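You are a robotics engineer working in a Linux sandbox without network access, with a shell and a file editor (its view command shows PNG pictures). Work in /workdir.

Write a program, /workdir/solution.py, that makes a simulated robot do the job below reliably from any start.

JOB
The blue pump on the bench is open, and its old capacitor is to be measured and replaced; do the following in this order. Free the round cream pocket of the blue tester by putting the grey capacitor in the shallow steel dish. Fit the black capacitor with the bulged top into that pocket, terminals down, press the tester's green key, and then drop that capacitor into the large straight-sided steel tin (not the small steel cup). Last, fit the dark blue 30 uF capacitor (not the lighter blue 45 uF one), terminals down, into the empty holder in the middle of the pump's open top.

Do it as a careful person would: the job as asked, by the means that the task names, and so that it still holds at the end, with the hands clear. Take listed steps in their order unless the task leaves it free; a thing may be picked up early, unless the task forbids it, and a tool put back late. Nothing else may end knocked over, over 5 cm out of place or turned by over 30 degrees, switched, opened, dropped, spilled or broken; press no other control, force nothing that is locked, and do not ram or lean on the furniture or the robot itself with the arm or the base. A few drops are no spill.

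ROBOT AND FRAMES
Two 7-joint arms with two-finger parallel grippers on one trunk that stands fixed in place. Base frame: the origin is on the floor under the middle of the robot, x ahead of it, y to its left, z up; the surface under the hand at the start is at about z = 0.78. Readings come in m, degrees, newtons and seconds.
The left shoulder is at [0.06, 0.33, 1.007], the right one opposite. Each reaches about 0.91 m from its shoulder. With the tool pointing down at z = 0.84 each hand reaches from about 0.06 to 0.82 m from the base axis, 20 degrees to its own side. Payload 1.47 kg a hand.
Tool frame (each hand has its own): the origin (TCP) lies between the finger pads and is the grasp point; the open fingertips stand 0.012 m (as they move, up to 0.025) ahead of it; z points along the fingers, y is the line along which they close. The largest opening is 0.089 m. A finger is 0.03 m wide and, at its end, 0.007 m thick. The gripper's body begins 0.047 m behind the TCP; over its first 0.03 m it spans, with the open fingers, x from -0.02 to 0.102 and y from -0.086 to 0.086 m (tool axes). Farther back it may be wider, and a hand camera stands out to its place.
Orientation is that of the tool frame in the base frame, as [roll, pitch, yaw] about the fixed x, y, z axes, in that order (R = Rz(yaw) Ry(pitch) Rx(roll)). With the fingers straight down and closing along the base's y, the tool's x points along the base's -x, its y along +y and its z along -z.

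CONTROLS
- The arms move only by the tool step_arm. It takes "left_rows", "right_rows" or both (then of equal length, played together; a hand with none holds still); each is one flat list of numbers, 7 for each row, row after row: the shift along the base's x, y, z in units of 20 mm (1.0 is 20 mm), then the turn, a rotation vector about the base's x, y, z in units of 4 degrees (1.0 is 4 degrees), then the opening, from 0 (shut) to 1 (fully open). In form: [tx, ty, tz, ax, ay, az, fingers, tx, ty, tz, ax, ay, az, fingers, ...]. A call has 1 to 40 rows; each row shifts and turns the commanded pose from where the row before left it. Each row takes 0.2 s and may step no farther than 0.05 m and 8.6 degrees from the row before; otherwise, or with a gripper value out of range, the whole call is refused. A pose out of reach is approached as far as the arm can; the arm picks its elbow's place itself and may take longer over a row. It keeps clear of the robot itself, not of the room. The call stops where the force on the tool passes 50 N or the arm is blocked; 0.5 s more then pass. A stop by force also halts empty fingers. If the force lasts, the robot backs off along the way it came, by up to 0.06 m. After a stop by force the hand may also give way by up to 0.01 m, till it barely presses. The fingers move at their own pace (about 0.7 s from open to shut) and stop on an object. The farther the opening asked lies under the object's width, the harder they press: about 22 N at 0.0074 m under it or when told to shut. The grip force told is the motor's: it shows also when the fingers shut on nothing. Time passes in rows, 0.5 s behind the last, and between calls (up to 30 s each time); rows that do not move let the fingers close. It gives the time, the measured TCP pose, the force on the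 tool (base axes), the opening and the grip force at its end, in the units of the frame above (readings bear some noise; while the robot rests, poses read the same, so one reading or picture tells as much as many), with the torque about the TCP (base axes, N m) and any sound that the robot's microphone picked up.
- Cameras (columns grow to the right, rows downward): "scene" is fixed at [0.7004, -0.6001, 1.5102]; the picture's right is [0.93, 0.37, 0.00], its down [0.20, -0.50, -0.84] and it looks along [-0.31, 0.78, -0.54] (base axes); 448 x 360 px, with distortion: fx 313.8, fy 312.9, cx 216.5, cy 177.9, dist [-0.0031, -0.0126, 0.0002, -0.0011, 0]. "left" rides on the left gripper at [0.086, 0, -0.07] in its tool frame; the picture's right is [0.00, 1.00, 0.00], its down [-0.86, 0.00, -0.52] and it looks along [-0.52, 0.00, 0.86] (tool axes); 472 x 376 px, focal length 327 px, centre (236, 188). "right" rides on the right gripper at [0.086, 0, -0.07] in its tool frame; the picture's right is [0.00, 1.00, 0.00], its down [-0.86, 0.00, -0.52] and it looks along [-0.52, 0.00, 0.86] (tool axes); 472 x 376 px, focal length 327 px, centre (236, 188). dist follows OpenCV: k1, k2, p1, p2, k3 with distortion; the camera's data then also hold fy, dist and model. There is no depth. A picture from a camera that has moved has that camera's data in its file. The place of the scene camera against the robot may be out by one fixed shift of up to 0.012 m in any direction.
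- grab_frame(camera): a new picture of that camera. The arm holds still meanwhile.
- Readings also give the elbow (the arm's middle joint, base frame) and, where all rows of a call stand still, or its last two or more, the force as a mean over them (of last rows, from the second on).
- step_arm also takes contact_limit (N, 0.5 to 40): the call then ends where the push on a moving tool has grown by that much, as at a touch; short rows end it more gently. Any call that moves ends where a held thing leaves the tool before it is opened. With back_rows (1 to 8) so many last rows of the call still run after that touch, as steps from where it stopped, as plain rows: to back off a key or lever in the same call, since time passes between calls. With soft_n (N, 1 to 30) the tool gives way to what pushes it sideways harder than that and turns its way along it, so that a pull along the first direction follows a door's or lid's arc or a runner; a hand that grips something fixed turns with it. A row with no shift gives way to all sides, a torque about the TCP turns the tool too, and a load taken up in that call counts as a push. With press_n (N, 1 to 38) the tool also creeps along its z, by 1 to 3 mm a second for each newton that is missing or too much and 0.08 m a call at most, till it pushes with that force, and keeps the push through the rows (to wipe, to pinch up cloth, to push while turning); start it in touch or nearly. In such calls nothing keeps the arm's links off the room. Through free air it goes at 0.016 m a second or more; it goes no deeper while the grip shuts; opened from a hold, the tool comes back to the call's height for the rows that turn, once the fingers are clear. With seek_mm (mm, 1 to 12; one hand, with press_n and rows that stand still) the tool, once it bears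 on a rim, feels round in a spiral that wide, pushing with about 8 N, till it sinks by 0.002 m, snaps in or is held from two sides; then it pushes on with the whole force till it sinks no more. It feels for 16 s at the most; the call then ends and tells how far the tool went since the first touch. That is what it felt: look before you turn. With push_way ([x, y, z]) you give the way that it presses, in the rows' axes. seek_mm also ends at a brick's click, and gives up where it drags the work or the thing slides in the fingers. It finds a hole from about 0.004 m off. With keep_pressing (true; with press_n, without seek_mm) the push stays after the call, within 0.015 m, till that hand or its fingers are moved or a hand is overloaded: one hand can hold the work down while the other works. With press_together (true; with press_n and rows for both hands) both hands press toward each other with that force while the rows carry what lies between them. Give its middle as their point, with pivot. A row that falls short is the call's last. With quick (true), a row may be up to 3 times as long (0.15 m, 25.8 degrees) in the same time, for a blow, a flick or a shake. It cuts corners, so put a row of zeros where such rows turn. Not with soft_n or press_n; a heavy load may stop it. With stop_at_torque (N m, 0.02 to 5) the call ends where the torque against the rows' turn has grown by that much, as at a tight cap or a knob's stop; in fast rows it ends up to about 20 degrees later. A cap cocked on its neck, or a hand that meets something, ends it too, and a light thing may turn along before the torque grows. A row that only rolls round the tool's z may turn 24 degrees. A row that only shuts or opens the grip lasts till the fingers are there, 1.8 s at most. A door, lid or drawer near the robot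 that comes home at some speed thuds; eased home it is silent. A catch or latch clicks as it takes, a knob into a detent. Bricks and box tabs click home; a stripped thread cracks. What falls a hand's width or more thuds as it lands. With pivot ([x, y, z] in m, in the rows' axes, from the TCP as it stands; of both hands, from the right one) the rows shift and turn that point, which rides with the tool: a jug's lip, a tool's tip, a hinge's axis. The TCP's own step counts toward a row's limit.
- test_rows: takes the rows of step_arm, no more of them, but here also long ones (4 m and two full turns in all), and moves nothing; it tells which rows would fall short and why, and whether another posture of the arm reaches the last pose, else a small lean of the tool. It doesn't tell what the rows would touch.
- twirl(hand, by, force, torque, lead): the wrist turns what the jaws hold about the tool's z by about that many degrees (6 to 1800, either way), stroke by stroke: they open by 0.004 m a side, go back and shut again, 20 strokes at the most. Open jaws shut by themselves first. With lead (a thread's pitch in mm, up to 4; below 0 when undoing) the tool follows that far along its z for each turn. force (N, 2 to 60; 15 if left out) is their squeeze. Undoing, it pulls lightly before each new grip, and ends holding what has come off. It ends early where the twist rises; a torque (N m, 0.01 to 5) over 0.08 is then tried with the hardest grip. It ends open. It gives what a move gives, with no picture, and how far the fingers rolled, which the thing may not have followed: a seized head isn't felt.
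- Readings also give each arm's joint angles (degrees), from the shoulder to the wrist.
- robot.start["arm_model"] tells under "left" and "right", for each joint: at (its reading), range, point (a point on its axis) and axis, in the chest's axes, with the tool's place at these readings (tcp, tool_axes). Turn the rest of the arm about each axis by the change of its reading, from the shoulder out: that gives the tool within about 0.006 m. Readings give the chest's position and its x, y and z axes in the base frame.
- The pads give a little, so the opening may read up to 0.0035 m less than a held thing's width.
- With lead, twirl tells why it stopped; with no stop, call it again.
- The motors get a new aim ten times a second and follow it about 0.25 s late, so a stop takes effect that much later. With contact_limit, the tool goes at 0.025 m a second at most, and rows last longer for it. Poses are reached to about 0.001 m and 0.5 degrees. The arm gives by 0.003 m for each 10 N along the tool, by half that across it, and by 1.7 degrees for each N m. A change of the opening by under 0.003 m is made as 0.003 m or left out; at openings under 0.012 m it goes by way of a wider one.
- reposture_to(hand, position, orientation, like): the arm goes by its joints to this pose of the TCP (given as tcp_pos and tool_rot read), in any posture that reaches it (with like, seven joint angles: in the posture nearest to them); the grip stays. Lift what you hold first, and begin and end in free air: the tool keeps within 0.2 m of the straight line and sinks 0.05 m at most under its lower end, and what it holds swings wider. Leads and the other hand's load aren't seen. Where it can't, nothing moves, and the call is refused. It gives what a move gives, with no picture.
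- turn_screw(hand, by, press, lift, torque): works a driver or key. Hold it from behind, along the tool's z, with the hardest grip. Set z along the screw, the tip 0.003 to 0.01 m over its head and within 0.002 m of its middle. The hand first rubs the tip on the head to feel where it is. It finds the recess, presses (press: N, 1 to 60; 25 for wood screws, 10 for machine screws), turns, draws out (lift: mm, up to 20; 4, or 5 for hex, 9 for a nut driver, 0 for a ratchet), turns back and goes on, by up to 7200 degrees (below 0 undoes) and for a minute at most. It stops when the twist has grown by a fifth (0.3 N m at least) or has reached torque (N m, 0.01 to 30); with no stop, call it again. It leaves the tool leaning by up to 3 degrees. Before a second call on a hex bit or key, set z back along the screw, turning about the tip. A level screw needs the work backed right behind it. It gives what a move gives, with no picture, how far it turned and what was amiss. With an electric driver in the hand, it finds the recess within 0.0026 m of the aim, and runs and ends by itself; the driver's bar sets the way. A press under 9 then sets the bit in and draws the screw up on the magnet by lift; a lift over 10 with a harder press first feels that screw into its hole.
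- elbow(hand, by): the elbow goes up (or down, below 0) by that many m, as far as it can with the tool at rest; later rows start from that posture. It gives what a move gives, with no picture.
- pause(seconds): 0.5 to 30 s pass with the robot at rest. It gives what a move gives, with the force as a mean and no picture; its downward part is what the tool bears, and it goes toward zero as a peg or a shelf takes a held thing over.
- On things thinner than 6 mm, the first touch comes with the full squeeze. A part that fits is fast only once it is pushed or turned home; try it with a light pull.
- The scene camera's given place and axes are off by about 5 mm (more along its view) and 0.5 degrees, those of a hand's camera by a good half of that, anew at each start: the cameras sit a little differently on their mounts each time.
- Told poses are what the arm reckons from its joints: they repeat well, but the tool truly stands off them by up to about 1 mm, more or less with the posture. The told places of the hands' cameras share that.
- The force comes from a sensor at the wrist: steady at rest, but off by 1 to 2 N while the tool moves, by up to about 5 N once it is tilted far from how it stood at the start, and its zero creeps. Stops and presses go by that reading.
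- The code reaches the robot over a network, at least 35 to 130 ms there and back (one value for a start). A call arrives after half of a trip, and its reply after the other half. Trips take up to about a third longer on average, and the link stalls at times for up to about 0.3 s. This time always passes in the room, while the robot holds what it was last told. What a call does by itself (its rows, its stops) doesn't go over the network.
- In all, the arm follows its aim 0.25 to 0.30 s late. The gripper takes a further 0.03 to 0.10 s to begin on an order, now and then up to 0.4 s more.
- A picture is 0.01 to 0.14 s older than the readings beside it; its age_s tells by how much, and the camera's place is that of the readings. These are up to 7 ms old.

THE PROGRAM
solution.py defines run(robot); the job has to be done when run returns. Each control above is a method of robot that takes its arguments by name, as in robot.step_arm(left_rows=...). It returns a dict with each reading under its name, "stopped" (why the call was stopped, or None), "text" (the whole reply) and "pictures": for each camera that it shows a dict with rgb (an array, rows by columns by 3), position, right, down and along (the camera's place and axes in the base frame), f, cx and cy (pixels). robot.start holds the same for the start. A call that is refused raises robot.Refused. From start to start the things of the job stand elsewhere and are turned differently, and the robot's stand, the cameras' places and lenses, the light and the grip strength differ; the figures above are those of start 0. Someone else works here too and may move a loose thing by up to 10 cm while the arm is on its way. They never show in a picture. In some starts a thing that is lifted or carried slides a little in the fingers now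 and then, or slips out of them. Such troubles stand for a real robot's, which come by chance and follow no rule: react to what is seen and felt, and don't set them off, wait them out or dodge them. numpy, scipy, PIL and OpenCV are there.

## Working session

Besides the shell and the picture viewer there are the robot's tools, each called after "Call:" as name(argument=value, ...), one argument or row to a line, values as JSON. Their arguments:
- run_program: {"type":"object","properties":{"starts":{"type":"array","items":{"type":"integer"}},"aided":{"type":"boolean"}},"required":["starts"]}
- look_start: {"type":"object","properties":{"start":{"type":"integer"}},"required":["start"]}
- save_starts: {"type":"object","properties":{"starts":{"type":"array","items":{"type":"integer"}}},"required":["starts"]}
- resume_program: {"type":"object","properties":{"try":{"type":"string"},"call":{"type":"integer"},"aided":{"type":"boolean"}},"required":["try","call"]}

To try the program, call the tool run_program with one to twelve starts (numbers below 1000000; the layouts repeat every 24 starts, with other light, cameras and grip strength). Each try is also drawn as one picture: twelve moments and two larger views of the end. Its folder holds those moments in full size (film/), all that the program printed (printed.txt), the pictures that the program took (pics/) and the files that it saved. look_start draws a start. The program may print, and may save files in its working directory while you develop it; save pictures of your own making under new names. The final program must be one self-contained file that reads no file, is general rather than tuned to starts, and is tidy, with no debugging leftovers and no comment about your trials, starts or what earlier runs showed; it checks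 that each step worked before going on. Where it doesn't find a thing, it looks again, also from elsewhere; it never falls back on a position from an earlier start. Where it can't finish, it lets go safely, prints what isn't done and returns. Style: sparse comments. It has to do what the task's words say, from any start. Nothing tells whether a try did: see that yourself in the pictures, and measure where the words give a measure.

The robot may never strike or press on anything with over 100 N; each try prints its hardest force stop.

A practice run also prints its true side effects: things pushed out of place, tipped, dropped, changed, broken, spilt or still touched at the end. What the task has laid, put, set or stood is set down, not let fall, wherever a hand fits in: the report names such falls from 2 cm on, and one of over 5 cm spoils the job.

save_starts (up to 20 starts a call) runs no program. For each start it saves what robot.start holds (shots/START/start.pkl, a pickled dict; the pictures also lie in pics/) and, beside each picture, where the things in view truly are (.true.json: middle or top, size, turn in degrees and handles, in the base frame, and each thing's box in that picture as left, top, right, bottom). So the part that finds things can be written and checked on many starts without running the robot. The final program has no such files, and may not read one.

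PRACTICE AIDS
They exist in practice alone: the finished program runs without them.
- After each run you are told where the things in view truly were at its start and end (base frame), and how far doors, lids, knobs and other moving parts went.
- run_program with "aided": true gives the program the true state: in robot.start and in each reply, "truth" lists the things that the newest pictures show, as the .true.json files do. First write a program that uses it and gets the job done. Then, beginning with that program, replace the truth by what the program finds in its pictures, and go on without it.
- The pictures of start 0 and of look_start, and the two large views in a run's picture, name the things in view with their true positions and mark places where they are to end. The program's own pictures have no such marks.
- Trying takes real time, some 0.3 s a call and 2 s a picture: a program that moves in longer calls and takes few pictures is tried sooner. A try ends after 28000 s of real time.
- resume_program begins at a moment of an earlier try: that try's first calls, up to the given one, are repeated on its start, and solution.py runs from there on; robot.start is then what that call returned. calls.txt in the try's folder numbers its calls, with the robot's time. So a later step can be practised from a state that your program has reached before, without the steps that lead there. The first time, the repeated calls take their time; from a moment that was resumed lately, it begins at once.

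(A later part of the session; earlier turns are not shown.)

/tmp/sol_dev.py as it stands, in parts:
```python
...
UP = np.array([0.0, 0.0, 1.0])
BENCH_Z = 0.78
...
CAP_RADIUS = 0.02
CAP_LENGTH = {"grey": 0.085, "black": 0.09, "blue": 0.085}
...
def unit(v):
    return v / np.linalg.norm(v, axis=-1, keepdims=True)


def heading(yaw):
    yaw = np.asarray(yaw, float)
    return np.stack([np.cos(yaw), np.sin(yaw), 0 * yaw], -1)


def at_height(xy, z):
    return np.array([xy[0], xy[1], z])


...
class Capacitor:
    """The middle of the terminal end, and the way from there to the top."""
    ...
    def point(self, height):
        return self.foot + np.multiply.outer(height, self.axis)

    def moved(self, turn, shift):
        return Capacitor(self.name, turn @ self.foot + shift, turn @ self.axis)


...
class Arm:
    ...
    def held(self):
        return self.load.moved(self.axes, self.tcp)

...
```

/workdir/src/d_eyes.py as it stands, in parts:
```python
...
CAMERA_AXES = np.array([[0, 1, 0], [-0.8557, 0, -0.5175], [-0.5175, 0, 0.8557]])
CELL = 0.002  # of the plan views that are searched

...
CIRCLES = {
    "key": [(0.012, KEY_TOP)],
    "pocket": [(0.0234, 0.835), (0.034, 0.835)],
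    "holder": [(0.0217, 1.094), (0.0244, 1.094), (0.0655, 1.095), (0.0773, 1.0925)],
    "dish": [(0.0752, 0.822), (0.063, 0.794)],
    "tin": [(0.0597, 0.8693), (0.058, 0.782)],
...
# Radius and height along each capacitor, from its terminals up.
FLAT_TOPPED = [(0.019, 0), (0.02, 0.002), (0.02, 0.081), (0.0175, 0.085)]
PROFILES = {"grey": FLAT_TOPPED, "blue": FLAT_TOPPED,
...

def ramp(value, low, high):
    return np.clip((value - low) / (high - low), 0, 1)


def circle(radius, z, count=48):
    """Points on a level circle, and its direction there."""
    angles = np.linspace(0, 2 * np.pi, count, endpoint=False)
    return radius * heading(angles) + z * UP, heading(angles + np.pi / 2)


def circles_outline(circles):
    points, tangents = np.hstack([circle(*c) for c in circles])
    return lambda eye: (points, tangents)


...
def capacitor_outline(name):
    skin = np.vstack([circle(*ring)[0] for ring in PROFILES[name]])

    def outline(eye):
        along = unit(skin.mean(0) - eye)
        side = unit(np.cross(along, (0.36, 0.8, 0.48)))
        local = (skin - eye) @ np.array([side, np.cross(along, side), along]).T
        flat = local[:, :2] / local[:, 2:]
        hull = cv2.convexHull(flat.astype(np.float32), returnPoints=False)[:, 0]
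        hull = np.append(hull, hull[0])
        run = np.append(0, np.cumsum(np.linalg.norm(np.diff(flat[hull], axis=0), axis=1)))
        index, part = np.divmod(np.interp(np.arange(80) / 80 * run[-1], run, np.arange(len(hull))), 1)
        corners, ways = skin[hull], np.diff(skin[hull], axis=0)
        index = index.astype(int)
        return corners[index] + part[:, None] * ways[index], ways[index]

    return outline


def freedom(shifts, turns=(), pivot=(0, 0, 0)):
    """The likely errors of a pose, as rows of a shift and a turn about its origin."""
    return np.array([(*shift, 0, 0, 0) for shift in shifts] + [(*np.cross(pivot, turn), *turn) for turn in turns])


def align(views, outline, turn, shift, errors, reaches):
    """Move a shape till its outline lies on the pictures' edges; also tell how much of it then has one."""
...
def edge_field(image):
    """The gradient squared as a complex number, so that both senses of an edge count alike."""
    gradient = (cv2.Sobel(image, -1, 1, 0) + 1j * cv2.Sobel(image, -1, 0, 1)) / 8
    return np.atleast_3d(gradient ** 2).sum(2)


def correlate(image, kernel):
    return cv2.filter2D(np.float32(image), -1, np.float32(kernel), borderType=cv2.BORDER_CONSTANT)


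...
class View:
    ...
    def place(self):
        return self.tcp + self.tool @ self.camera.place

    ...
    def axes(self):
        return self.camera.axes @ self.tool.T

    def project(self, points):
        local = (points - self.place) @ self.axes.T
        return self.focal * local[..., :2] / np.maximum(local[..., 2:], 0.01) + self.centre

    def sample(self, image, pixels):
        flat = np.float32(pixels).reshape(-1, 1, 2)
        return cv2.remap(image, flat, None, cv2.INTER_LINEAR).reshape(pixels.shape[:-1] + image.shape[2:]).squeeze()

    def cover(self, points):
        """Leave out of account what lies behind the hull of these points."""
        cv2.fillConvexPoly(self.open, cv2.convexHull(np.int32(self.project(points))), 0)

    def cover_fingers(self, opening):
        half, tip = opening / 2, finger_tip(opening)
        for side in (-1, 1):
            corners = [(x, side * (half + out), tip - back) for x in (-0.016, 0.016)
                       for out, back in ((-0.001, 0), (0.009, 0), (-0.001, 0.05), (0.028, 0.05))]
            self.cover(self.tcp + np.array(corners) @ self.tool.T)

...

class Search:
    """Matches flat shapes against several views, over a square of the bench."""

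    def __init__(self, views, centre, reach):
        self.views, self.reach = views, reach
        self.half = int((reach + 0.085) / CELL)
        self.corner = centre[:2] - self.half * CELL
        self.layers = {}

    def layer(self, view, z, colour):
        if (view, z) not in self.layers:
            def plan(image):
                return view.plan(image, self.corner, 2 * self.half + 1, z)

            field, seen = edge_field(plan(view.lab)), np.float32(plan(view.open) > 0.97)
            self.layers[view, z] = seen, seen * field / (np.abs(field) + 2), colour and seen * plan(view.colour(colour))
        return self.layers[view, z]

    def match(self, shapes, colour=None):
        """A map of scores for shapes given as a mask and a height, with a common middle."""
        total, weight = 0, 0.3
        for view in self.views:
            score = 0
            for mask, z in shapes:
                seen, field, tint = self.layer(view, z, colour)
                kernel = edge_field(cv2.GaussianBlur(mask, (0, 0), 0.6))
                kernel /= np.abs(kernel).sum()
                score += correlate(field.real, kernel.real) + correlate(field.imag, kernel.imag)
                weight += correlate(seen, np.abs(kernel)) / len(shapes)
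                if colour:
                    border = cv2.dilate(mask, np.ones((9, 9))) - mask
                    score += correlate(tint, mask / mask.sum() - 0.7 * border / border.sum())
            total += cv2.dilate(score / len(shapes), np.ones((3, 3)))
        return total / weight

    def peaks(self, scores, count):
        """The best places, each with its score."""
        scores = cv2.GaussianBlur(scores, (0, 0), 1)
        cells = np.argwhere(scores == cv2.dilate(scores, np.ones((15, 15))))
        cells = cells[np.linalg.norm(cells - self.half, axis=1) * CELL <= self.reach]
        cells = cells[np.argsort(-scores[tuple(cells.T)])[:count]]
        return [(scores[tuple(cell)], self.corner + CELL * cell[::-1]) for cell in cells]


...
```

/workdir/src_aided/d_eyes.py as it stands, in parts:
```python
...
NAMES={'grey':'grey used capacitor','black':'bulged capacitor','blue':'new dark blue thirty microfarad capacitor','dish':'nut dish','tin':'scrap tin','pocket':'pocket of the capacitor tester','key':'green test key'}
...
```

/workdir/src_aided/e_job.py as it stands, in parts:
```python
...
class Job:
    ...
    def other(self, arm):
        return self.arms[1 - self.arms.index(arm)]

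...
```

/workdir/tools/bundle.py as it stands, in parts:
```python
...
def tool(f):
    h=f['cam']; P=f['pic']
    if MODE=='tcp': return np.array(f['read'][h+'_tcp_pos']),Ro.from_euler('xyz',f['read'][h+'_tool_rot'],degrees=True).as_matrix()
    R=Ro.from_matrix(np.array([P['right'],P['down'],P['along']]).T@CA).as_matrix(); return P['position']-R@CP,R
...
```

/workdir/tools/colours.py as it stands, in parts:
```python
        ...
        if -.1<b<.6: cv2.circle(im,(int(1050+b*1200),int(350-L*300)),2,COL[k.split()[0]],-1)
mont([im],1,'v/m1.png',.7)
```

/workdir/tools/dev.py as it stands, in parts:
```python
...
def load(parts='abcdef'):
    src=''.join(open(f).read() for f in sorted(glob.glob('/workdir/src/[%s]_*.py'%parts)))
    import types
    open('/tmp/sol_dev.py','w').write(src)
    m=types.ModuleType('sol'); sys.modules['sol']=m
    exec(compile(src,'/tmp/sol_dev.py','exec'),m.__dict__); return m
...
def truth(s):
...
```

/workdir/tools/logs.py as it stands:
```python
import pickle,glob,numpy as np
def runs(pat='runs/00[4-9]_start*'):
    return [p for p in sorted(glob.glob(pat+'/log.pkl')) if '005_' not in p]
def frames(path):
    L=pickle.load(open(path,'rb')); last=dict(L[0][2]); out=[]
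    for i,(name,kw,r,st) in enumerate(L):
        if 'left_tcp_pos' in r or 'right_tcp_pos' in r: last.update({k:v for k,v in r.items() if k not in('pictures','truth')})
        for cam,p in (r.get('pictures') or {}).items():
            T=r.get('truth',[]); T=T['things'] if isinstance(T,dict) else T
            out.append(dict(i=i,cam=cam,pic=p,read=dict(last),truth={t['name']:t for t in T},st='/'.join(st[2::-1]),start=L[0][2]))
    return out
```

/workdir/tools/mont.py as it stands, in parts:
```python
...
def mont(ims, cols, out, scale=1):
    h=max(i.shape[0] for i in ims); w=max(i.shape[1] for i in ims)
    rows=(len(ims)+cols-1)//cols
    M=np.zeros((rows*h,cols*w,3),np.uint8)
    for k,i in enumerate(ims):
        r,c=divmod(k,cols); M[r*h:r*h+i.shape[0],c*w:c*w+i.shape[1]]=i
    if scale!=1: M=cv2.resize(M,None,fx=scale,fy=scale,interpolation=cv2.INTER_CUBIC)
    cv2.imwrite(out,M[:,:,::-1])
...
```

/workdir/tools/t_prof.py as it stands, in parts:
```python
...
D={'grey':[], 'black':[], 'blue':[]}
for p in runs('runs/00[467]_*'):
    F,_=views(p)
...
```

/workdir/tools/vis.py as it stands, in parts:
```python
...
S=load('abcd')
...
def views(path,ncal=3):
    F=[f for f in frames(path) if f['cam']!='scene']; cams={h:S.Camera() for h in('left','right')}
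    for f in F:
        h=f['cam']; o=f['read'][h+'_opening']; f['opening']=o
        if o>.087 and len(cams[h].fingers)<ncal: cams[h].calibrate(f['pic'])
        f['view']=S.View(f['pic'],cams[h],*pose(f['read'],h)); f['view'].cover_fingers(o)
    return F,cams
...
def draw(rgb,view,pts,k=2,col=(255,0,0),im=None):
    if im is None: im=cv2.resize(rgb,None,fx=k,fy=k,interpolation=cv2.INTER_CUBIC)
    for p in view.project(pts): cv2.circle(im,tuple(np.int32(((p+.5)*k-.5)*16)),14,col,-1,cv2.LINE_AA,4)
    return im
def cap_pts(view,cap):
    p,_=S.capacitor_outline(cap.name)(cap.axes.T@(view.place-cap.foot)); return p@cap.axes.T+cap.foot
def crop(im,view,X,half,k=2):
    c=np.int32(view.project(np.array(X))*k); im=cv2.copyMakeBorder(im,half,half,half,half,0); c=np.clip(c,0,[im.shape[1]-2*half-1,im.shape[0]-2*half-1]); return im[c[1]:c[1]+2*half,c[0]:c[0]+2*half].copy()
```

```bash
cd /workdir && python - <<'E'
s=open('src/d_eyes.py').read()
a=s.index('FLAT_TOPPED ='); b=s.index('\n\ndef ramp')
s=s[:a]+'''CAN = [(0.0185, 0), (0.0202, 0.003), (0.0202, 0.007), (0.02, 0.082)]
PROFILES = {"grey": CAN + [(0.017, 0.085)], "blue": CAN + [(0.017, 0.085)],
            "black": CAN + [(0.014, 0.0865), (0.008, 0.089), (0.002, 0.09)]}
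# Heights at which a capacitor may come to rest: the bench, the dish or pocket, the tester, the holder, the pump.
LEVELS = (BENCH_Z, 0.8, 0.83, 1.049, 1.09)
'''+s[b:]
s=s.replace('''    skin = np.vstack([circle(*ring)[0] for ring in PROFILES[name]])

    def outline(eye):''','''    skin = np.vstack([circle(*ring)[0] for ring in PROFILES[name]])
    creases = np.hstack([circle(*ring, 24) for ring in PROFILES[name][3:4 if name == "black" else 5]])

    def outline(eye):''')
s=s.replace('''        return corners[index] + part[:, None] * ways[index], ways[index]
''','''        border = np.array([corners[index] + part[:, None] * ways[index], ways[index]])
        return np.hstack([border, creases]) if along[2] < -0.6 else border
''')
a=s.index('class Search:')
s=s[:a]+'''class Search:
    """Matches flat shapes against several views, over a square of the bench."""

    def __init__(self, views, centre, reach, colour=None):
        self.views, self.reach, self.colour = views, reach, colour
        self.half = int((reach + 0.08) / CELL)
        self.corner = centre[:2] - self.half * CELL
        self.layers = {}

    def layer(self, view, z):
        def plan(image):
            return view.plan(image, self.corner, 2 * self.half + 1, z)

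        if (view, z) not in self.layers:
            field, seen = edge_field(plan(view.lab)), np.float32(plan(view.open) > 0.97)
            tint = seen * plan(view.colour(self.colour)) if self.colour else None
            self.layers[view, z] = seen, seen * field / (np.abs(field) + 2), tint
        return self.layers[view, z]

    def scores(self, shapes):
        """A map of how well shapes with a common middle match; each is a mask and its height."""
        total, weight = 0, 0.3
        for view in self.views:
            score = 0
            for mask, z in shapes:
                seen, field, tint = self.layer(view, z)
                kernel = edge_field(cv2.GaussianBlur(mask, (0, 0), 0.6))
                kernel /= np.abs(kernel).sum()
                score += correlate(field.real, kernel.real) + correlate(field.imag, kernel.imag)
                weight += cv2.blur(seen, (len(mask) - 14,) * 2) / len(shapes)
                if self.colour:
                    border = cv2.dilate(mask, np.ones((7, 7))) - mask
                    score += correlate(tint, mask / mask.sum() - 0.7 * border / border.sum())
            total += cv2.dilate(score / len(shapes), np.ones((3, 3)))
        return cv2.GaussianBlur(total / weight, (0, 0), 1)

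    def best(self, shapes, count):
        """The best places for the shapes, each after its score."""
        scores = self.scores(shapes)
        cells = np.argwhere(scores == cv2.dilate(scores, np.ones((15, 15))))
        cells = cells[np.linalg.norm(cells - self.half, axis=1) * CELL <= self.reach]
        cells = cells[np.argsort(-scores[tuple(cells.T)])[:count]]
        return [(scores[tuple(cell)], self.corner + CELL * cell[::-1]) for cell in cells]


def flat_shape(radius, length=0.0, yaw=0.0):
    """The mask of a disc or, with a length, of a bar."""
    half = int(max(radius, length / 2) / CELL) + 7
    y, x = CELL * np.mgrid[-half:half + 1, -half:half + 1]
    depth = radius - np.hypot(x, y)
    if length:
        along, across = x * np.cos(yaw) + y * np.sin(yaw), y * np.cos(yaw) - x * np.sin(yaw)
        depth = np.minimum(radius - np.abs(across), length / 2 - np.abs(along))
    return np.float32(ramp(depth, -CELL / 2, CELL / 2))


def fit_round(views, name, place, reaches=(6, 3, 2, 2)):
    _, shift, support = align(views, circles_outline(CIRCLES[name]), np.eye(3), at_height(place, 0),
                              freedom(0.01 * np.eye(3)[:2]), reaches)
    return shift[:2], support


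def search_round(views, name, centre, reach, count=2):
    search = Search(views, centre, reach, "key" if name == "key" else None)
    return search.best([(flat_shape(radius), z) for radius, z in CIRCLES[name]], count)


def body_colour(view, cap):
    """How well the pixels that would show the capacitor's upper part suit it."""
    points = np.vstack([circle(0.013, z, 12)[0] for z in (0.035, 0.05, 0.065, 0.075)])
    pixels = view.project(points @ cap.axes.T + cap.foot)
    return view.sample(view.colour(cap.name), pixels)[view.sample(view.open, pixels) > 0.9]


def fit_capacitor(views, cap, errors=None, reaches=(9, 5, 3, 2, 2)):
    """Refine a guess; the marks tell how well the outline and the colour agree."""
    if errors is None:
        height, lean = (0.001, 0.02) if cap.axis[2] > 0.999 else (0.004, 0.15)
        errors = freedom(np.diag([0.01, 0.01, height]), lean * cap.axes.T[:2], cap.middle - cap.foot)
    turn, foot, support = align(views, capacitor_outline(cap.name), cap.axes, cap.foot, errors, reaches)
    cap = Capacitor(cap.name, foot, turn[:, 2])
    colour = np.concatenate([body_colour(view, cap) for view in views])
    return cap, support, colour.sum() / (len(colour) + 1)


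def bright_end_first(view, cap):
    """Turn a lying capacitor end for end if need be: its terminal end bears a bright band."""
    facing = circle(CAP_RADIUS, 0)[0] @ cap.axes.T
    facing = facing[facing @ unit(view.place - cap.middle) > 0.4 * CAP_RADIUS]
    ends = [cap, Capacitor(cap.name, cap.point(cap.length), -cap.axis)]
    light = [max(np.median(view.sample(view.lab[..., 0], view.project(end.point(h) + facing)))
                 for h in (0.003, 0.005, 0.007)) for end in ends]
    return ends[np.argmax(light)]


def search_capacitor(views, name, centre, reach, levels=(BENCH_Z,), fallen=False):
    """Poses that the capacitor may have, the likeliest first, each with its marks."""
    search, length = Search(views, centre, reach, name), CAP_LENGTH[name]
    standing = [(score, Capacitor(name, at_height(xy, level), UP)) for level in levels
                for score, xy in search.best([(flat_shape(CAP_RADIUS), level + 0.082)], 2)]
    guesses = [cap for _, cap in sorted(standing, key=lambda guess: -guess[0])[:6]]
    if fallen:
        lying = [(score, at_height(xy, level + CAP_RADIUS), yaw) for level in levels for yaw in np.arange(12) * np.pi / 12
                 for score, xy in search.best([(flat_shape(CAP_RADIUS, length, yaw), level + CAP_RADIUS)], 2)]
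        for _, middle, yaw in sorted(lying, key=lambda guess: -guess[0])[:8]:
            for pitch in np.radians([0, 180, 22, 158, 50, 130]):
                axis = np.cos(pitch) * heading(yaw) + np.sin(pitch) * UP
                guesses.append(Capacitor(name, middle - length / 2 * axis + 0.03 * np.sin(pitch) * UP, axis))
    fits = [fit_capacitor(views, guess) for guess in guesses]
    return sorted(fits, key=lambda fit: -fit[1] - 0.5 * min(fit[2], 0.6))


def fit_load(view, load):
    """Where the held capacitor sits between the pads now; it may have slid down or swivelled."""
    held, (x, y, z) = load.moved(view.tool, view.tcp), view.tool.T
    fits = []
    for slide in np.arange(0, 0.045, 0.007):
        guess = held.moved(np.eye(3), -slide * UP)
        loose = 2.5 if slide else 1.0
        errors = freedom([0.0015 * loose * x, 0.0015 * loose * z, 0.0003 * y, 0.003 * UP], [0.02 * loose * y],
                         view.tcp - guess.foot)
        cap, support, _ = fit_capacitor([view], guess, errors)
        fits.append((support + 0.03 * (slide == 0), cap))
    support, cap = max(fits, key=lambda fit: fit[0])
    return cap.moved(view.tool.T, -view.tool.T @ view.tcp), support
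'''
s=s.replace('CELL = 0.002 ','CELL = 0.0025 ')
open('src/d_eyes.py','w').write(s)
E
cat > tools/t_hand.py <<'E'
import sys; sys.path.insert(0,'tools')
from vis import *
R=[]; ims=[]
for p in runs('runs/00[467]_*'):
    F,_=views(p); load=None
    for f in F:
        if not .034<f['opening']<.044: load=None; continue
        v=f['view']; v.open[3:-3,3:-3]=1
        n=min(S.CAP_LENGTH,key=lambda n:np.linalg.norm(np.array(f['truth'].get(NAMES[n],{'centre':[9,9,9]})['centre'])-v.tcp)); T=f['truth'][NAMES[n]]
        if load is None:
            th=np.arccos(-v.tool[2,2]); a=np.array([np.sin(th),0,-np.cos(th)]); load=S.Capacitor(n,-.074*a,a)
        t=time.time(); load,sup=S.fit_load(v,load); t=time.time()-t; c=load.moved(v.tool,v.tcp); e=1000*(c.middle-T['centre']); side=v.tool[:,1]; fw=np.cross(side,S.UP)
        r=[e@fw,e@side,e[2],np.degrees(np.arccos(min(c.axis[2],1)))-T['tilt'],sup,np.degrees(th),list(S.CAP_LENGTH).index(n),t]; R.append(r)
        if max(abs(r[0]),abs(r[1]))>1.5 or abs(r[2])>3 or abs(r[3])>2 or sup<.4 or T['tilt']>3:
            print(p[5:16],f['i'],n,f['st'],np.array(r),T['tilt'],round(1000*(-load.foot@load.axis)))
            ims.append(draw(f['pic']['rgb'],v,cap_pts(v,c),2)[230:,240:710])
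R=np.array(R)
for k,n in enumerate(S.CAP_LENGTH): Q=R[R[:,6]==k]; print(n,len(Q),'mean',Q.mean(0),'sd',Q.std(0)[:5])
if ims: mont(ims[:8],4,'v/m1.png')
E
python tools/t_hand.py
```

```text
004_start0/ 18 grey transfer/pick/look [-1.77 -0.64  1.12  0.54  0.58 20.1   0.    0.12] 0 72
004_start0/ 30 grey transfer/put/look [-1.66 -0.43  0.82  0.08  0.63 20.1   0.    0.12] 0 72
004_start4/ 29 grey transfer/put/look [  2.23   0.44 -15.34   0.17   0.62  48.1    0.     0.11] 1 89
004_start4/ 31 grey transfer/put/look [  1.81   0.18 -15.22   1.     0.64  48.1    0.     0.12] 0 89
006_start2/ 49 black transfer/put/look [-1.   -1.79  1.09  0.87  0.68 30.9   1.    0.13] 0 73
006_start2/ 51 black transfer/put/look [-1.62 -1.4   1.68  0.68  0.71 30.9   1.    0.13] 0 73
006_start2/ 54 black transfer/put/look [-0.52 -1.72  1.25  0.74  0.72 30.9   1.    0.14] 0 73
006_start2/ 56 black transfer/put/look [-0.49 -1.63  0.94  0.61  0.69 30.9   1.    0.14] 0 73
006_start2/ 100 black transfer/put/look [-1.54 -0.42  1.21 -0.64  0.61 20.    1.    0.13] 1 74
006_start2/ 120 blue transfer/put/look [-0.14 -1.66  1.2   0.43  0.75 31.1   2.    0.14] 0 75
006_start3/ 95 black transfer/put/look [ 1.57 -0.08 -0.78  1.17  0.68  9.9   1.    0.07] 0 75
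006_start3/ 111 blue transfer/pick/look [ 1.76 -0.06 -1.43  1.12  0.68  9.9   2.    0.07] 0 75
006_start5/ 118 blue transfer/put/look [1.53 0.55 0.13 1.21 0.7  0.   2.   0.16] 0 74
007_start10 54 black transfer/put/look [-1.91  0.46  0.37  0.92  0.54  9.8   1.    0.07] 0 73
007_start10 115 blue transfer/put/look [ 1.53 -0.75 -0.3   1.08  0.73 19.9   2.    0.14] 0 74
007_start12 92 black transfer/put/look [-3.23  0.54 -0.3  -5.69  0.51 30.8   1.    0.07] 6 107
007_start12 95 black transfer/put/look [-3.02  0.56  0.08 -6.64  0.53 30.8   1.    0.06] 7 107
007_start12 97 black transfer/put/look [-2.9   0.58  0.36 -6.13  0.54 30.8   1.    0.07] 7 107
007_start6/ 89 black transfer/put/look [-0.28  2.08 -0.29 -0.65  0.67 39.9   1.    0.16] 1 75
007_start8/ 135 blue transfer/put/look [ 1.91  0.09  1.06  0.76  0.71 10.    2.    0.13] 0 74
007_start8/ 140 blue transfer/put/look [ 1.56  0.47  0.14  0.74  0.72 10.    2.    0.16] 0 74
grey 81 mean [-0.04 -0.13 -0.    0.25  0.66 26.88  0.    0.1 ] sd [0.63 0.46 2.51 0.32 0.04]
black 160 mean [ 0.02 -0.1   0.26  0.26  0.65 25.88  1.    0.11] sd [0.76 0.52 0.63 1.   0.06]
blue 81 mean [ 0.26 -0.14  0.49  0.4   0.75 27.41  2.    0.12] sd [0.67 0.54 0.79 0.47 0.06]
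```

View /workdir/v/m1.png

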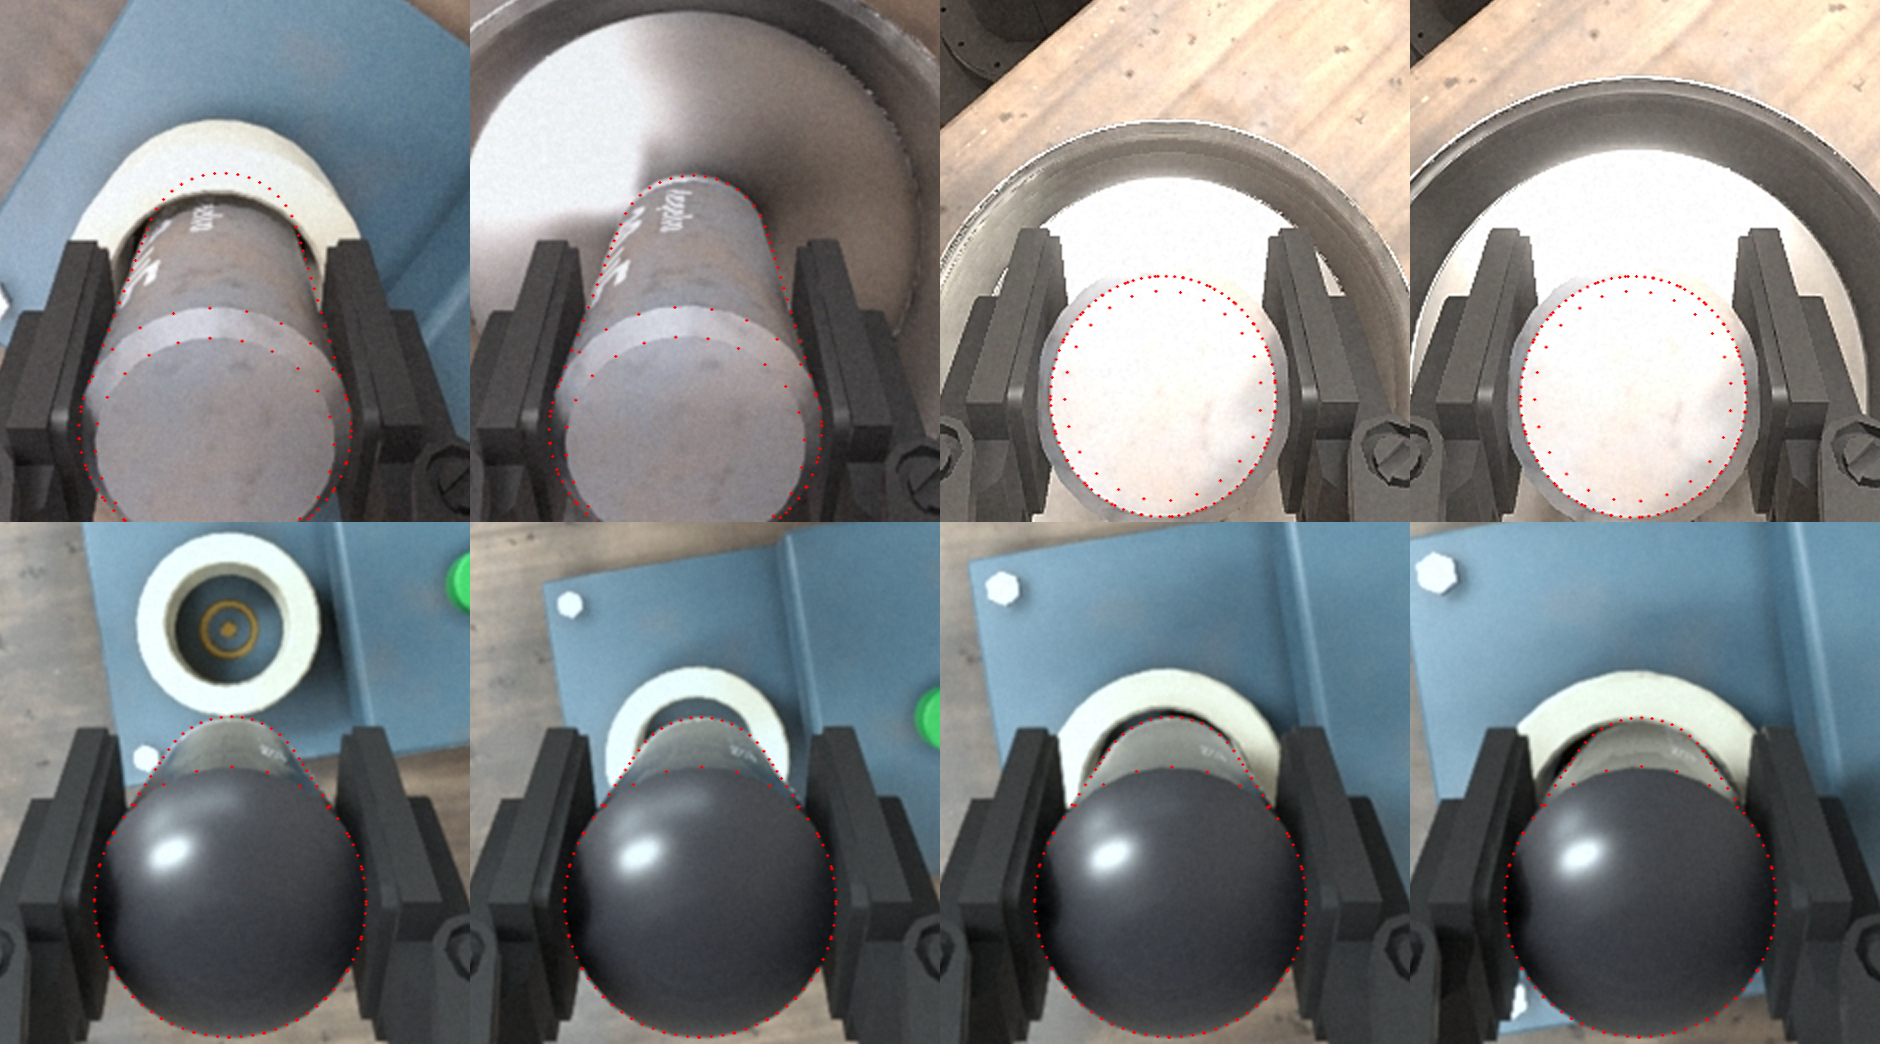

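```bash
cd /workdir && python - <<'E'
s=open('src/d_eyes.py').read()
s=s.replace('''    creases = np.hstack([circle(*ring, 24) for ring in PROFILES[name][3:4 if name == "black" else 5]])
''','''    creases = np.hstack([circle(*CAN[-1], 24)] + [circle(*PROFILES[name][-1], 72)] * (name != "black"))
''')
s=s.replace("for slide in np.arange(0, 0.045, 0.007):","for slide in np.arange(-2, 7) * 0.007:")
open('src/d_eyes.py','w').write(s)
E
cat > tools/t_round.py <<'E'
import sys; sys.path.insert(0,'tools')
from vis import *
rng=np.random.default_rng(0); R={}; 
for p in runs('runs/00[467]_*'):
    F,_=views(p); load=None; P=truth(int(p.split('start')[1].split('/')[0])); k=0
    for f in F:
        v=f['view']
        if 'pick' in f['st'] and f['opening']>.06:
            n=min(S.CAP_LENGTH,key=lambda n:np.linalg.norm(np.array(f['truth'].get(NAMES[n],{'centre':[9,9,9]})['centre'])[:2]-v.tcp[:2])); T=f['truth'][NAMES[n]]
            if T['tilt']==0:
                foot=np.array(T['centre'])-[0,0,S.CAP_LENGTH[n]/2]; key=(n,'far' if 'look_at' in f['st'] else 'near' if f['opening']>.08 else 'at')
                c,sup,col=S.fit_capacitor([v],S.Capacitor(n,foot+np.r_[rng.normal(0,.002 if key[1]=='far' else .001,2),0],S.UP))
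                r=np.r_[1000*(c.point(.074)-foot-[0,0,.074]),sup,col,np.degrees(np.arccos(c.axis[2]))]; R.setdefault(key,[]).append(r)
                if abs(r[:3]).max()>2.5: print(p,f['i'],key,r)
                c,sup,col=S.fit_capacitor([v],S.Capacitor(n,foot+.06*S.heading(rng.uniform(0,7)),S.UP)); R.setdefault((n,'false'),[]).append([0,0,0,sup,col,0])
        if not .034<f['opening']<.044: load=None; k=0; continue
        v.open[3:-3,3:-3]=1
        n=min(S.CAP_LENGTH,key=lambda n:np.linalg.norm(np.array(f['truth'].get(NAMES[n],{'centre':[9,9,9]})['centre'])-v.tcp)); T=f['truth'][NAMES[n]]
        if load is None:
            th=np.arccos(-v.tool[2,2]); a=np.array([np.sin(th),0,-np.cos(th)]); load=S.Capacitor(n,-.074*a,a)
        load,sup=S.fit_load(v,load); c=load.moved(v.tool,v.tcp)
        if abs(c.middle[2]-T['centre'][2])>.003: print('z',p,f['i'])
        if 'put' not in f['st']: continue
        k+=1; tg=min(S.ROUNDS,key=lambda t:np.linalg.norm(P[t]-v.tcp[:2]))
        if k==1: tg={'grey':'dish','blue':'holder'}.get(n) or min(('pocket','tin'),key=lambda t:np.linalg.norm(P[t]-v.tcp[:2]))
        v.cover_fingers(f['opening']); v.cover(cap_pts(v,c))
        xy,sup=S.fit_round([v],tg,P[tg]+rng.normal(0,.0015,2),(9,5,3,2,2)); e=1000*(xy-P[tg]); R.setdefault((tg,k),[]).append(np.r_[e,e-1000*(c.middle-T['centre'])[:2],sup,0])
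        xy,sup=S.fit_round([v],tg,P[tg]+.03*S.heading(rng.uniform(0,7))[:2],(9,5,3,2,2)); R.setdefault((tg,9),[]).append([0,0,0,0,sup,0])
for k in sorted(R,key=str): Q=np.array(R[k]); print(k,len(Q),'rms',np.sqrt((Q**2).mean(0)),'min',Q.min(0)[3:5],'max',abs(Q).max(0))
E
cat > tools/t_fall.py <<'E'
import sys; sys.path.insert(0,'tools')
from vis import *
ims=[]
for p in runs('runs/008_*')+['runs/007_start8/log.pkl']:
    F,_=views(p)
    for f in F:
        if f['st'] not in('_work/look_at/look','transfer/look_at/look'): continue
        v=f['view']; ray=v.axes[2]; aim=v.place+ray*(.81-v.place[2])/ray[2]
        n=min(S.CAP_LENGTH,key=lambda n:np.linalg.norm(np.array(f['truth'].get(NAMES[n],{'centre':[9,9,9]})['centre'])-aim)); T=f['truth'].get(NAMES[n])
        if T is None or -ray[2]<.97: continue
        t=time.time(); fits=S.search_capacitor([v],n,aim+[.02,.02,0],.2,S.LEVELS,True); t=time.time()-t
        c,sup,col=fits[0]; other=[x for x in fits if np.linalg.norm(c.middle[:2]-x[0].middle[:2])>.04]
        if c.axis[2]<.5: c=S.bright_end_first(v,c)
        e=1000*(c.middle-T['centre']); tilt=np.degrees(np.arccos(c.axis[2]))
        print(p[5:16],f['i'],n,round(v.place[2]-.8,2),e.round(0),round(tilt),T['tilt'],np.array([sup,col]),np.array(other[0][1:]) if other else '',round(t,1),'<<' if abs(e).max()>5 or abs(tilt-T['tilt'])>8 else '')
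        im=draw(f['pic']['rgb'],v,cap_pts(v,c),1); im=draw(None,v,c.point(np.array([0,.002,.004])),1,(0,255,0),im); im=crop(im,v,T['centre'],95,1); cv2.putText(im,f"{p[14:16]} {f['i']}",(3,12),0,.45,(255,255,0)); ims.append(im)
mont(ims,10,'v/m2.png')
E
python tools/t_round.py > v/a.txt 2>&1 & timeout 550 python tools/t_fall.py > v/b.txt 2>&1; wait; cat v/a.txt v/b.txt
```

```text
runs/004_start4/log.pkl 16 ('grey', 'at') [-1.09  2.52  0.95  0.36  0.71  0.2 ]
('black', 'at') 32 rms [0.47 0.49 0.57 0.69 0.83 0.66] min [0.57 0.65] max [0.9  1.59 1.55 0.89 0.93 1.18]
('black', 'false') 97 rms [0.   0.   0.   0.22 0.18 0.  ] min [0. 0.] max [0.   0.   0.   0.35 0.8  0.  ]
('black', 'far') 33 rms [0.86 0.74 0.54 0.78 0.85 0.73] min [0.66 0.69] max [2.12 2.06 1.03 0.9  0.94 2.18]
('black', 'near') 32 rms [0.47 0.53 0.56 0.75 0.87 0.81] min [0.66 0.69] max [1.16 1.68 1.04 0.89 0.97 1.41]
('blue', 'at') 17 rms [0.33 0.45 0.98 0.75 0.92 0.51] min [0.64 0.73] max [1.04 1.31 1.59 0.87 0.98 1.  ]
('blue', 'false') 51 rms [0.   0.   0.   0.19 0.   0.  ] min [0. 0.] max [0.   0.   0.   0.26 0.   0.  ]
('blue', 'far') 17 rms [0.69 0.55 0.77 0.73 0.98 0.54] min [0.57 0.98] max [1.63 1.35 1.5  0.84 0.98 1.25]
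('blue', 'near') 17 rms [0.53 0.42 0.71 0.7  0.98 0.55] min [0.59 0.98] max [1.2  1.   1.31 0.87 0.98 0.89]
('dish', 1) 17 rms [0.88 0.73 0.68 0.76 0.74 0.  ] min [-1.05  0.66] max [2.25 2.39 1.59 1.85 0.8  0.  ]
('dish', 2) 16 rms [0.86 0.81 0.71 0.87 0.76 0.  ] min [-1.22  0.  ] max [2.31 2.41 1.52 1.83 0.86 0.  ]
('dish', 3) 15 rms [0.8  0.62 0.57 0.61 0.76 0.  ] min [-1.36  0.63] max [2.12 1.84 1.18 1.36 0.88 0.  ]
('dish', 4) 15 rms [0.71 0.49 0.47 0.48 0.76 0.  ] min [-0.91  0.6 ] max [1.56 1.4  1.01 0.91 0.87 0.  ]
('dish', 9) 63 rms [0.   0.   0.   0.   0.25 0.  ] min [0. 0.] max [0.   0.   0.   0.   0.32 0.  ]
('grey', 'at') 18 rms [0.44 0.76 0.91 0.63 0.77 0.51] min [0.36 0.57] max [1.09 2.52 1.67 0.71 0.85 1.09]
('grey', 'false') 54 rms [0.   0.   0.   0.21 0.2  0.  ] min [0. 0.] max [0.   0.   0.   0.31 0.8  0.  ]
('grey', 'far') 18 rms [0.71 0.7  1.04 0.66 0.89 0.37] min [0.52 0.71] max [2.13 1.55 1.9  0.74 0.95 0.98]
('grey', 'near') 18 rms [0.57 0.52 0.52 0.63 0.85 0.94] min [0.42 0.69] max [1.43 1.08 1.25 0.7  0.95 1.54]
('holder', 1) 16 rms [0.69 0.57 1.09 0.49 0.72 0.  ] min [-0.46  0.62] max [1.37 1.58 1.88 0.87 0.79 0.  ]
('holder', 2) 16 rms [1.03 0.62 1.38 0.7  0.67 0.  ] min [-1.  0.] max [3.08 1.57 3.   1.93 0.8  0.  ]
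('holder', 3) 16 rms [0.77 0.94 1.02 1.03 0.68 0.  ] min [-2.51  0.  ] max [2.2  2.54 2.2  2.51 0.81 0.  ]
('holder', 4) 16 rms [1.26 0.87 1.25 1.   0.6  0.  ] min [-2.64  0.  ] max [3.19 2.54 3.31 2.64 0.75 0.  ]
('holder', 9) 64 rms [0.  0.  0.  0.  0.2 0. ] min [0. 0.] max [0.  0.  0.  0.  0.3 0. ]
('pocket', 1) 16 rms [0.71 0.72 0.71 0.54 0.76 0.  ] min [-1.16  0.7 ] max [2.03 1.88 1.39 1.19 0.82 0.  ]
('pocket', 2) 16 rms [0.65 0.84 0.62 0.67 0.76 0.  ] min [-0.61  0.  ] max [1.63 2.13 1.02 1.97 0.85 0.  ]
('pocket', 3) 16 rms [0.56 0.69 0.58 0.48 0.76 0.  ] min [-0.43  0.  ] max [1.27 1.75 1.68 1.3  0.86 0.  ]
('pocket', 4) 16 rms [1.12 1.2  1.13 1.57 0.18 0.  ] min [-3.75  0.  ] max [2.24 2.22 2.36 3.75 0.73 0.  ]
('pocket', 9) 64 rms [0.   0.   0.   0.   0.19 0.  ] min [0. 0.] max [0.  0.  0.  0.  0.3 0. ]
('tin', 1) 16 rms [1.07 1.06 1.14 0.95 0.62 0.  ] min [-2.64  0.55] max [2.03 3.17 1.91 2.64 0.75 0.  ]
('tin', 2) 16 rms [1.14 1.32 1.3  1.39 0.56 0.  ] min [-2.77  0.  ] max [2.49 2.11 2.36 2.77 0.65 0.  ]
('tin', 3) 16 rms [1.37 1.21 1.4  1.22 0.56 0.  ] min [-2.4  0. ] max [3.55 2.47 3.58 2.4  0.78 0.  ]
('tin', 4) 16 rms [0.8  0.95 1.02 1.23 0.57 0.  ] min [-3.63  0.4 ] max [1.58 1.57 1.92 3.63 0.8  0.  ]
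('tin', 9) 64 rms [0.   0.   0.   0.   0.26 0.  ] min [0. 0.] max [0.   0.   0.   0.   0.37 0.  ]
008_start14 28 grey 0.47 [  62. -138.  -74.] 87 0 [0.65 0.66] [0.57 0.9 ] 7.1 <<
008_start14 30 grey 0.32 [-0.  1.  1.] 0 0 [0.72 0.91] [0.63 0.63] 6.6 
008_start14 54 black 0.4 [ 1.  0. -3.] 88 90 [0.68 0.73] [0.59 0.03] 3.5 
008_start14 56 black 0.24 [ 0. -0. -1.] 88 90 [0.67 0.78] [0.45 0.12] 3.1 
008_start14 84 blue 0.4 [ 1. -2. -5.] 91 90 [0.83 0.95]  6.4 <<
008_start14 86 blue 0.24 [ 0. -1. -2.] 91 90 [0.82 0.89] [0.   0.01] 7.5 
008_start15 27 grey 0.42 [ 1. -1.  1.] 0 0 [0.67 0.89] [0.64 0.57] 7.3 
008_start15 29 grey 0.26 [ 1. -0.  1.] 0 0 [0.7  0.88] [0.66 0.27] 8.0 
008_start15 54 black 0.4 [ 0. -0. -2.] 92 90 [0.72 0.75] [0.56 0.01] 4.1 
008_start15 56 black 0.24 [-1.  1. -2.] 89 90 [0.69 0.81] [0.84 0.  ] 4.4 
008_start15 85 blue 0.4 [ 1. -0. -5.] 96 90 [0.83 0.98]  9.2 
008_start15 87 blue 0.24 [ 1. -0.  3.] 92 90 [0.79 0.97] [0.27 0.  ] 9.0 
008_start15 92 blue 0.24 [ 1. -1. -3.] 94 90 [0.85 0.93] [0.27 0.  ] 8.5 
008_start17 27 grey 0.45 [ 1.  0. -1.] 95 90 [0.75 0.93] [0.7 0.8] 6.8 
008_start17 29 grey 0.29 [  14. -141.   11.] 71 90 [0.77 0.63] [0.69 0.86] 9.1 <<
008_start17 31 grey 0.29 [ 1. -0. -1.] 89 90 [0.69 0.89] [0.65 0.72] 6.3 
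008_start17 54 black 0.4 [ 1.  2. -7.] 89 90 [0.79 0.93] [0.37 0.57] 4.2 <<
008_start17 56 black 0.24 [-0.  1. -3.] 88 90 [0.75 0.89] [0.29 0.14] 4.0 
008_start17 84 blue 0.4 [ 0.  0. -5.] 90 90 [0.8  0.98]  8.7 
008_start17 86 blue 0.24 [-1. -0.  1.] 91 90 [0.79 0.98] [0.29 0.  ] 6.8 
008_start17 88 blue 0.24 [ 0.  0. -1.] 92 90 [0.78 0.98] [0.25 0.  ] 9.0 
008_start18 28 grey 0.4 [-0.  1. -2.] 88 90 [0.8  0.74] [0.56 0.43] 7.5 
008_start18 30 grey 0.24 [-0.  0.  1.] 93 90 [0.81 0.64] [0.29 0.53] 8.3 
008_start18 55 black 0.4 [-1.  0. -1.] 93 90 [0.7 0.9] [0.58 0.02] 4.6 
008_start18 57 black 0.24 [-1.  0. -1.] 93 90 [0.67 0.88] [0.32 0.  ] 4.0 
008_start18 85 blue 0.4 [-1. -0. -5.] 93 90 [0.81 0.98]  8.6 <<
008_start18 87 blue 0.24 [-1. -0. -4.] 91 90 [0.78 0.98] [0.31 0.  ] 8.9 
008_start18 92 blue 0.24 [-0. -1. -3.] 93 90 [0.81 0.97] [0.36 0.  ] 8.7 
008_start19 28 grey 0.4 [ 1.  0. -1.] 94 90 [0.69 0.9 ] [0.63 0.7 ] 9.7 
008_start19 30 grey 0.24 [106. -36.  49.] 90 90 [0.79 0.65] [0.68 0.83] 9.5 <<
008_start19 55 black 0.43 [ 1.  0. -0.] 0 0 [0.8  0.84] [0.76 0.25] 5.0 
008_start19 57 black 0.26 [ 1. -0. -0.] 0 0 [0.78 0.84] [0.63 0.34] 5.1 
008_start19 86 blue 0.4 [-1. -0. -7.] 92 90 [0.84 0.98]  9.6 <<
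008_start19 88 blue 0.24 [-1.  0. -4.] 93 90 [0.82 0.96] [0.29 0.02] 8.4 
008_start20 27 grey 0.4 [ 0. -0. -3.] 92 90 [0.71 0.82] [0.56 0.72] 8.4 
008_start20 29 grey 0.23 [ 1. -0. -2.] 86 90 [0.68 0.87] [0.46 0.2 ] 9.4 
008_start20 56 black 0.39 [190.  82.   2.] 91 90 [0.58 0.57] [0.54 0.96] 5.0 <<
008_start20 63 black 0.4 [  85. -127.   -1.] 91 90 [0.54 0.98] [0.53 0.98] 4.6 <<
007_start8/ 49 grey 0.48 [ 1. -0.  1.] 65 68 [0.67 0.85] [0.59 0.67] 9.3 
007_start8/ 51 grey 0.29 [ 120. -104.    4.] 73 68 [0.88 0.62] [0.69 0.69] 9.2 <<
007_start8/ 53 grey 0.21 [ 0. -0.  1.] 67 68 [0.64 0.77] [0.33 0.61] 9.9 
```

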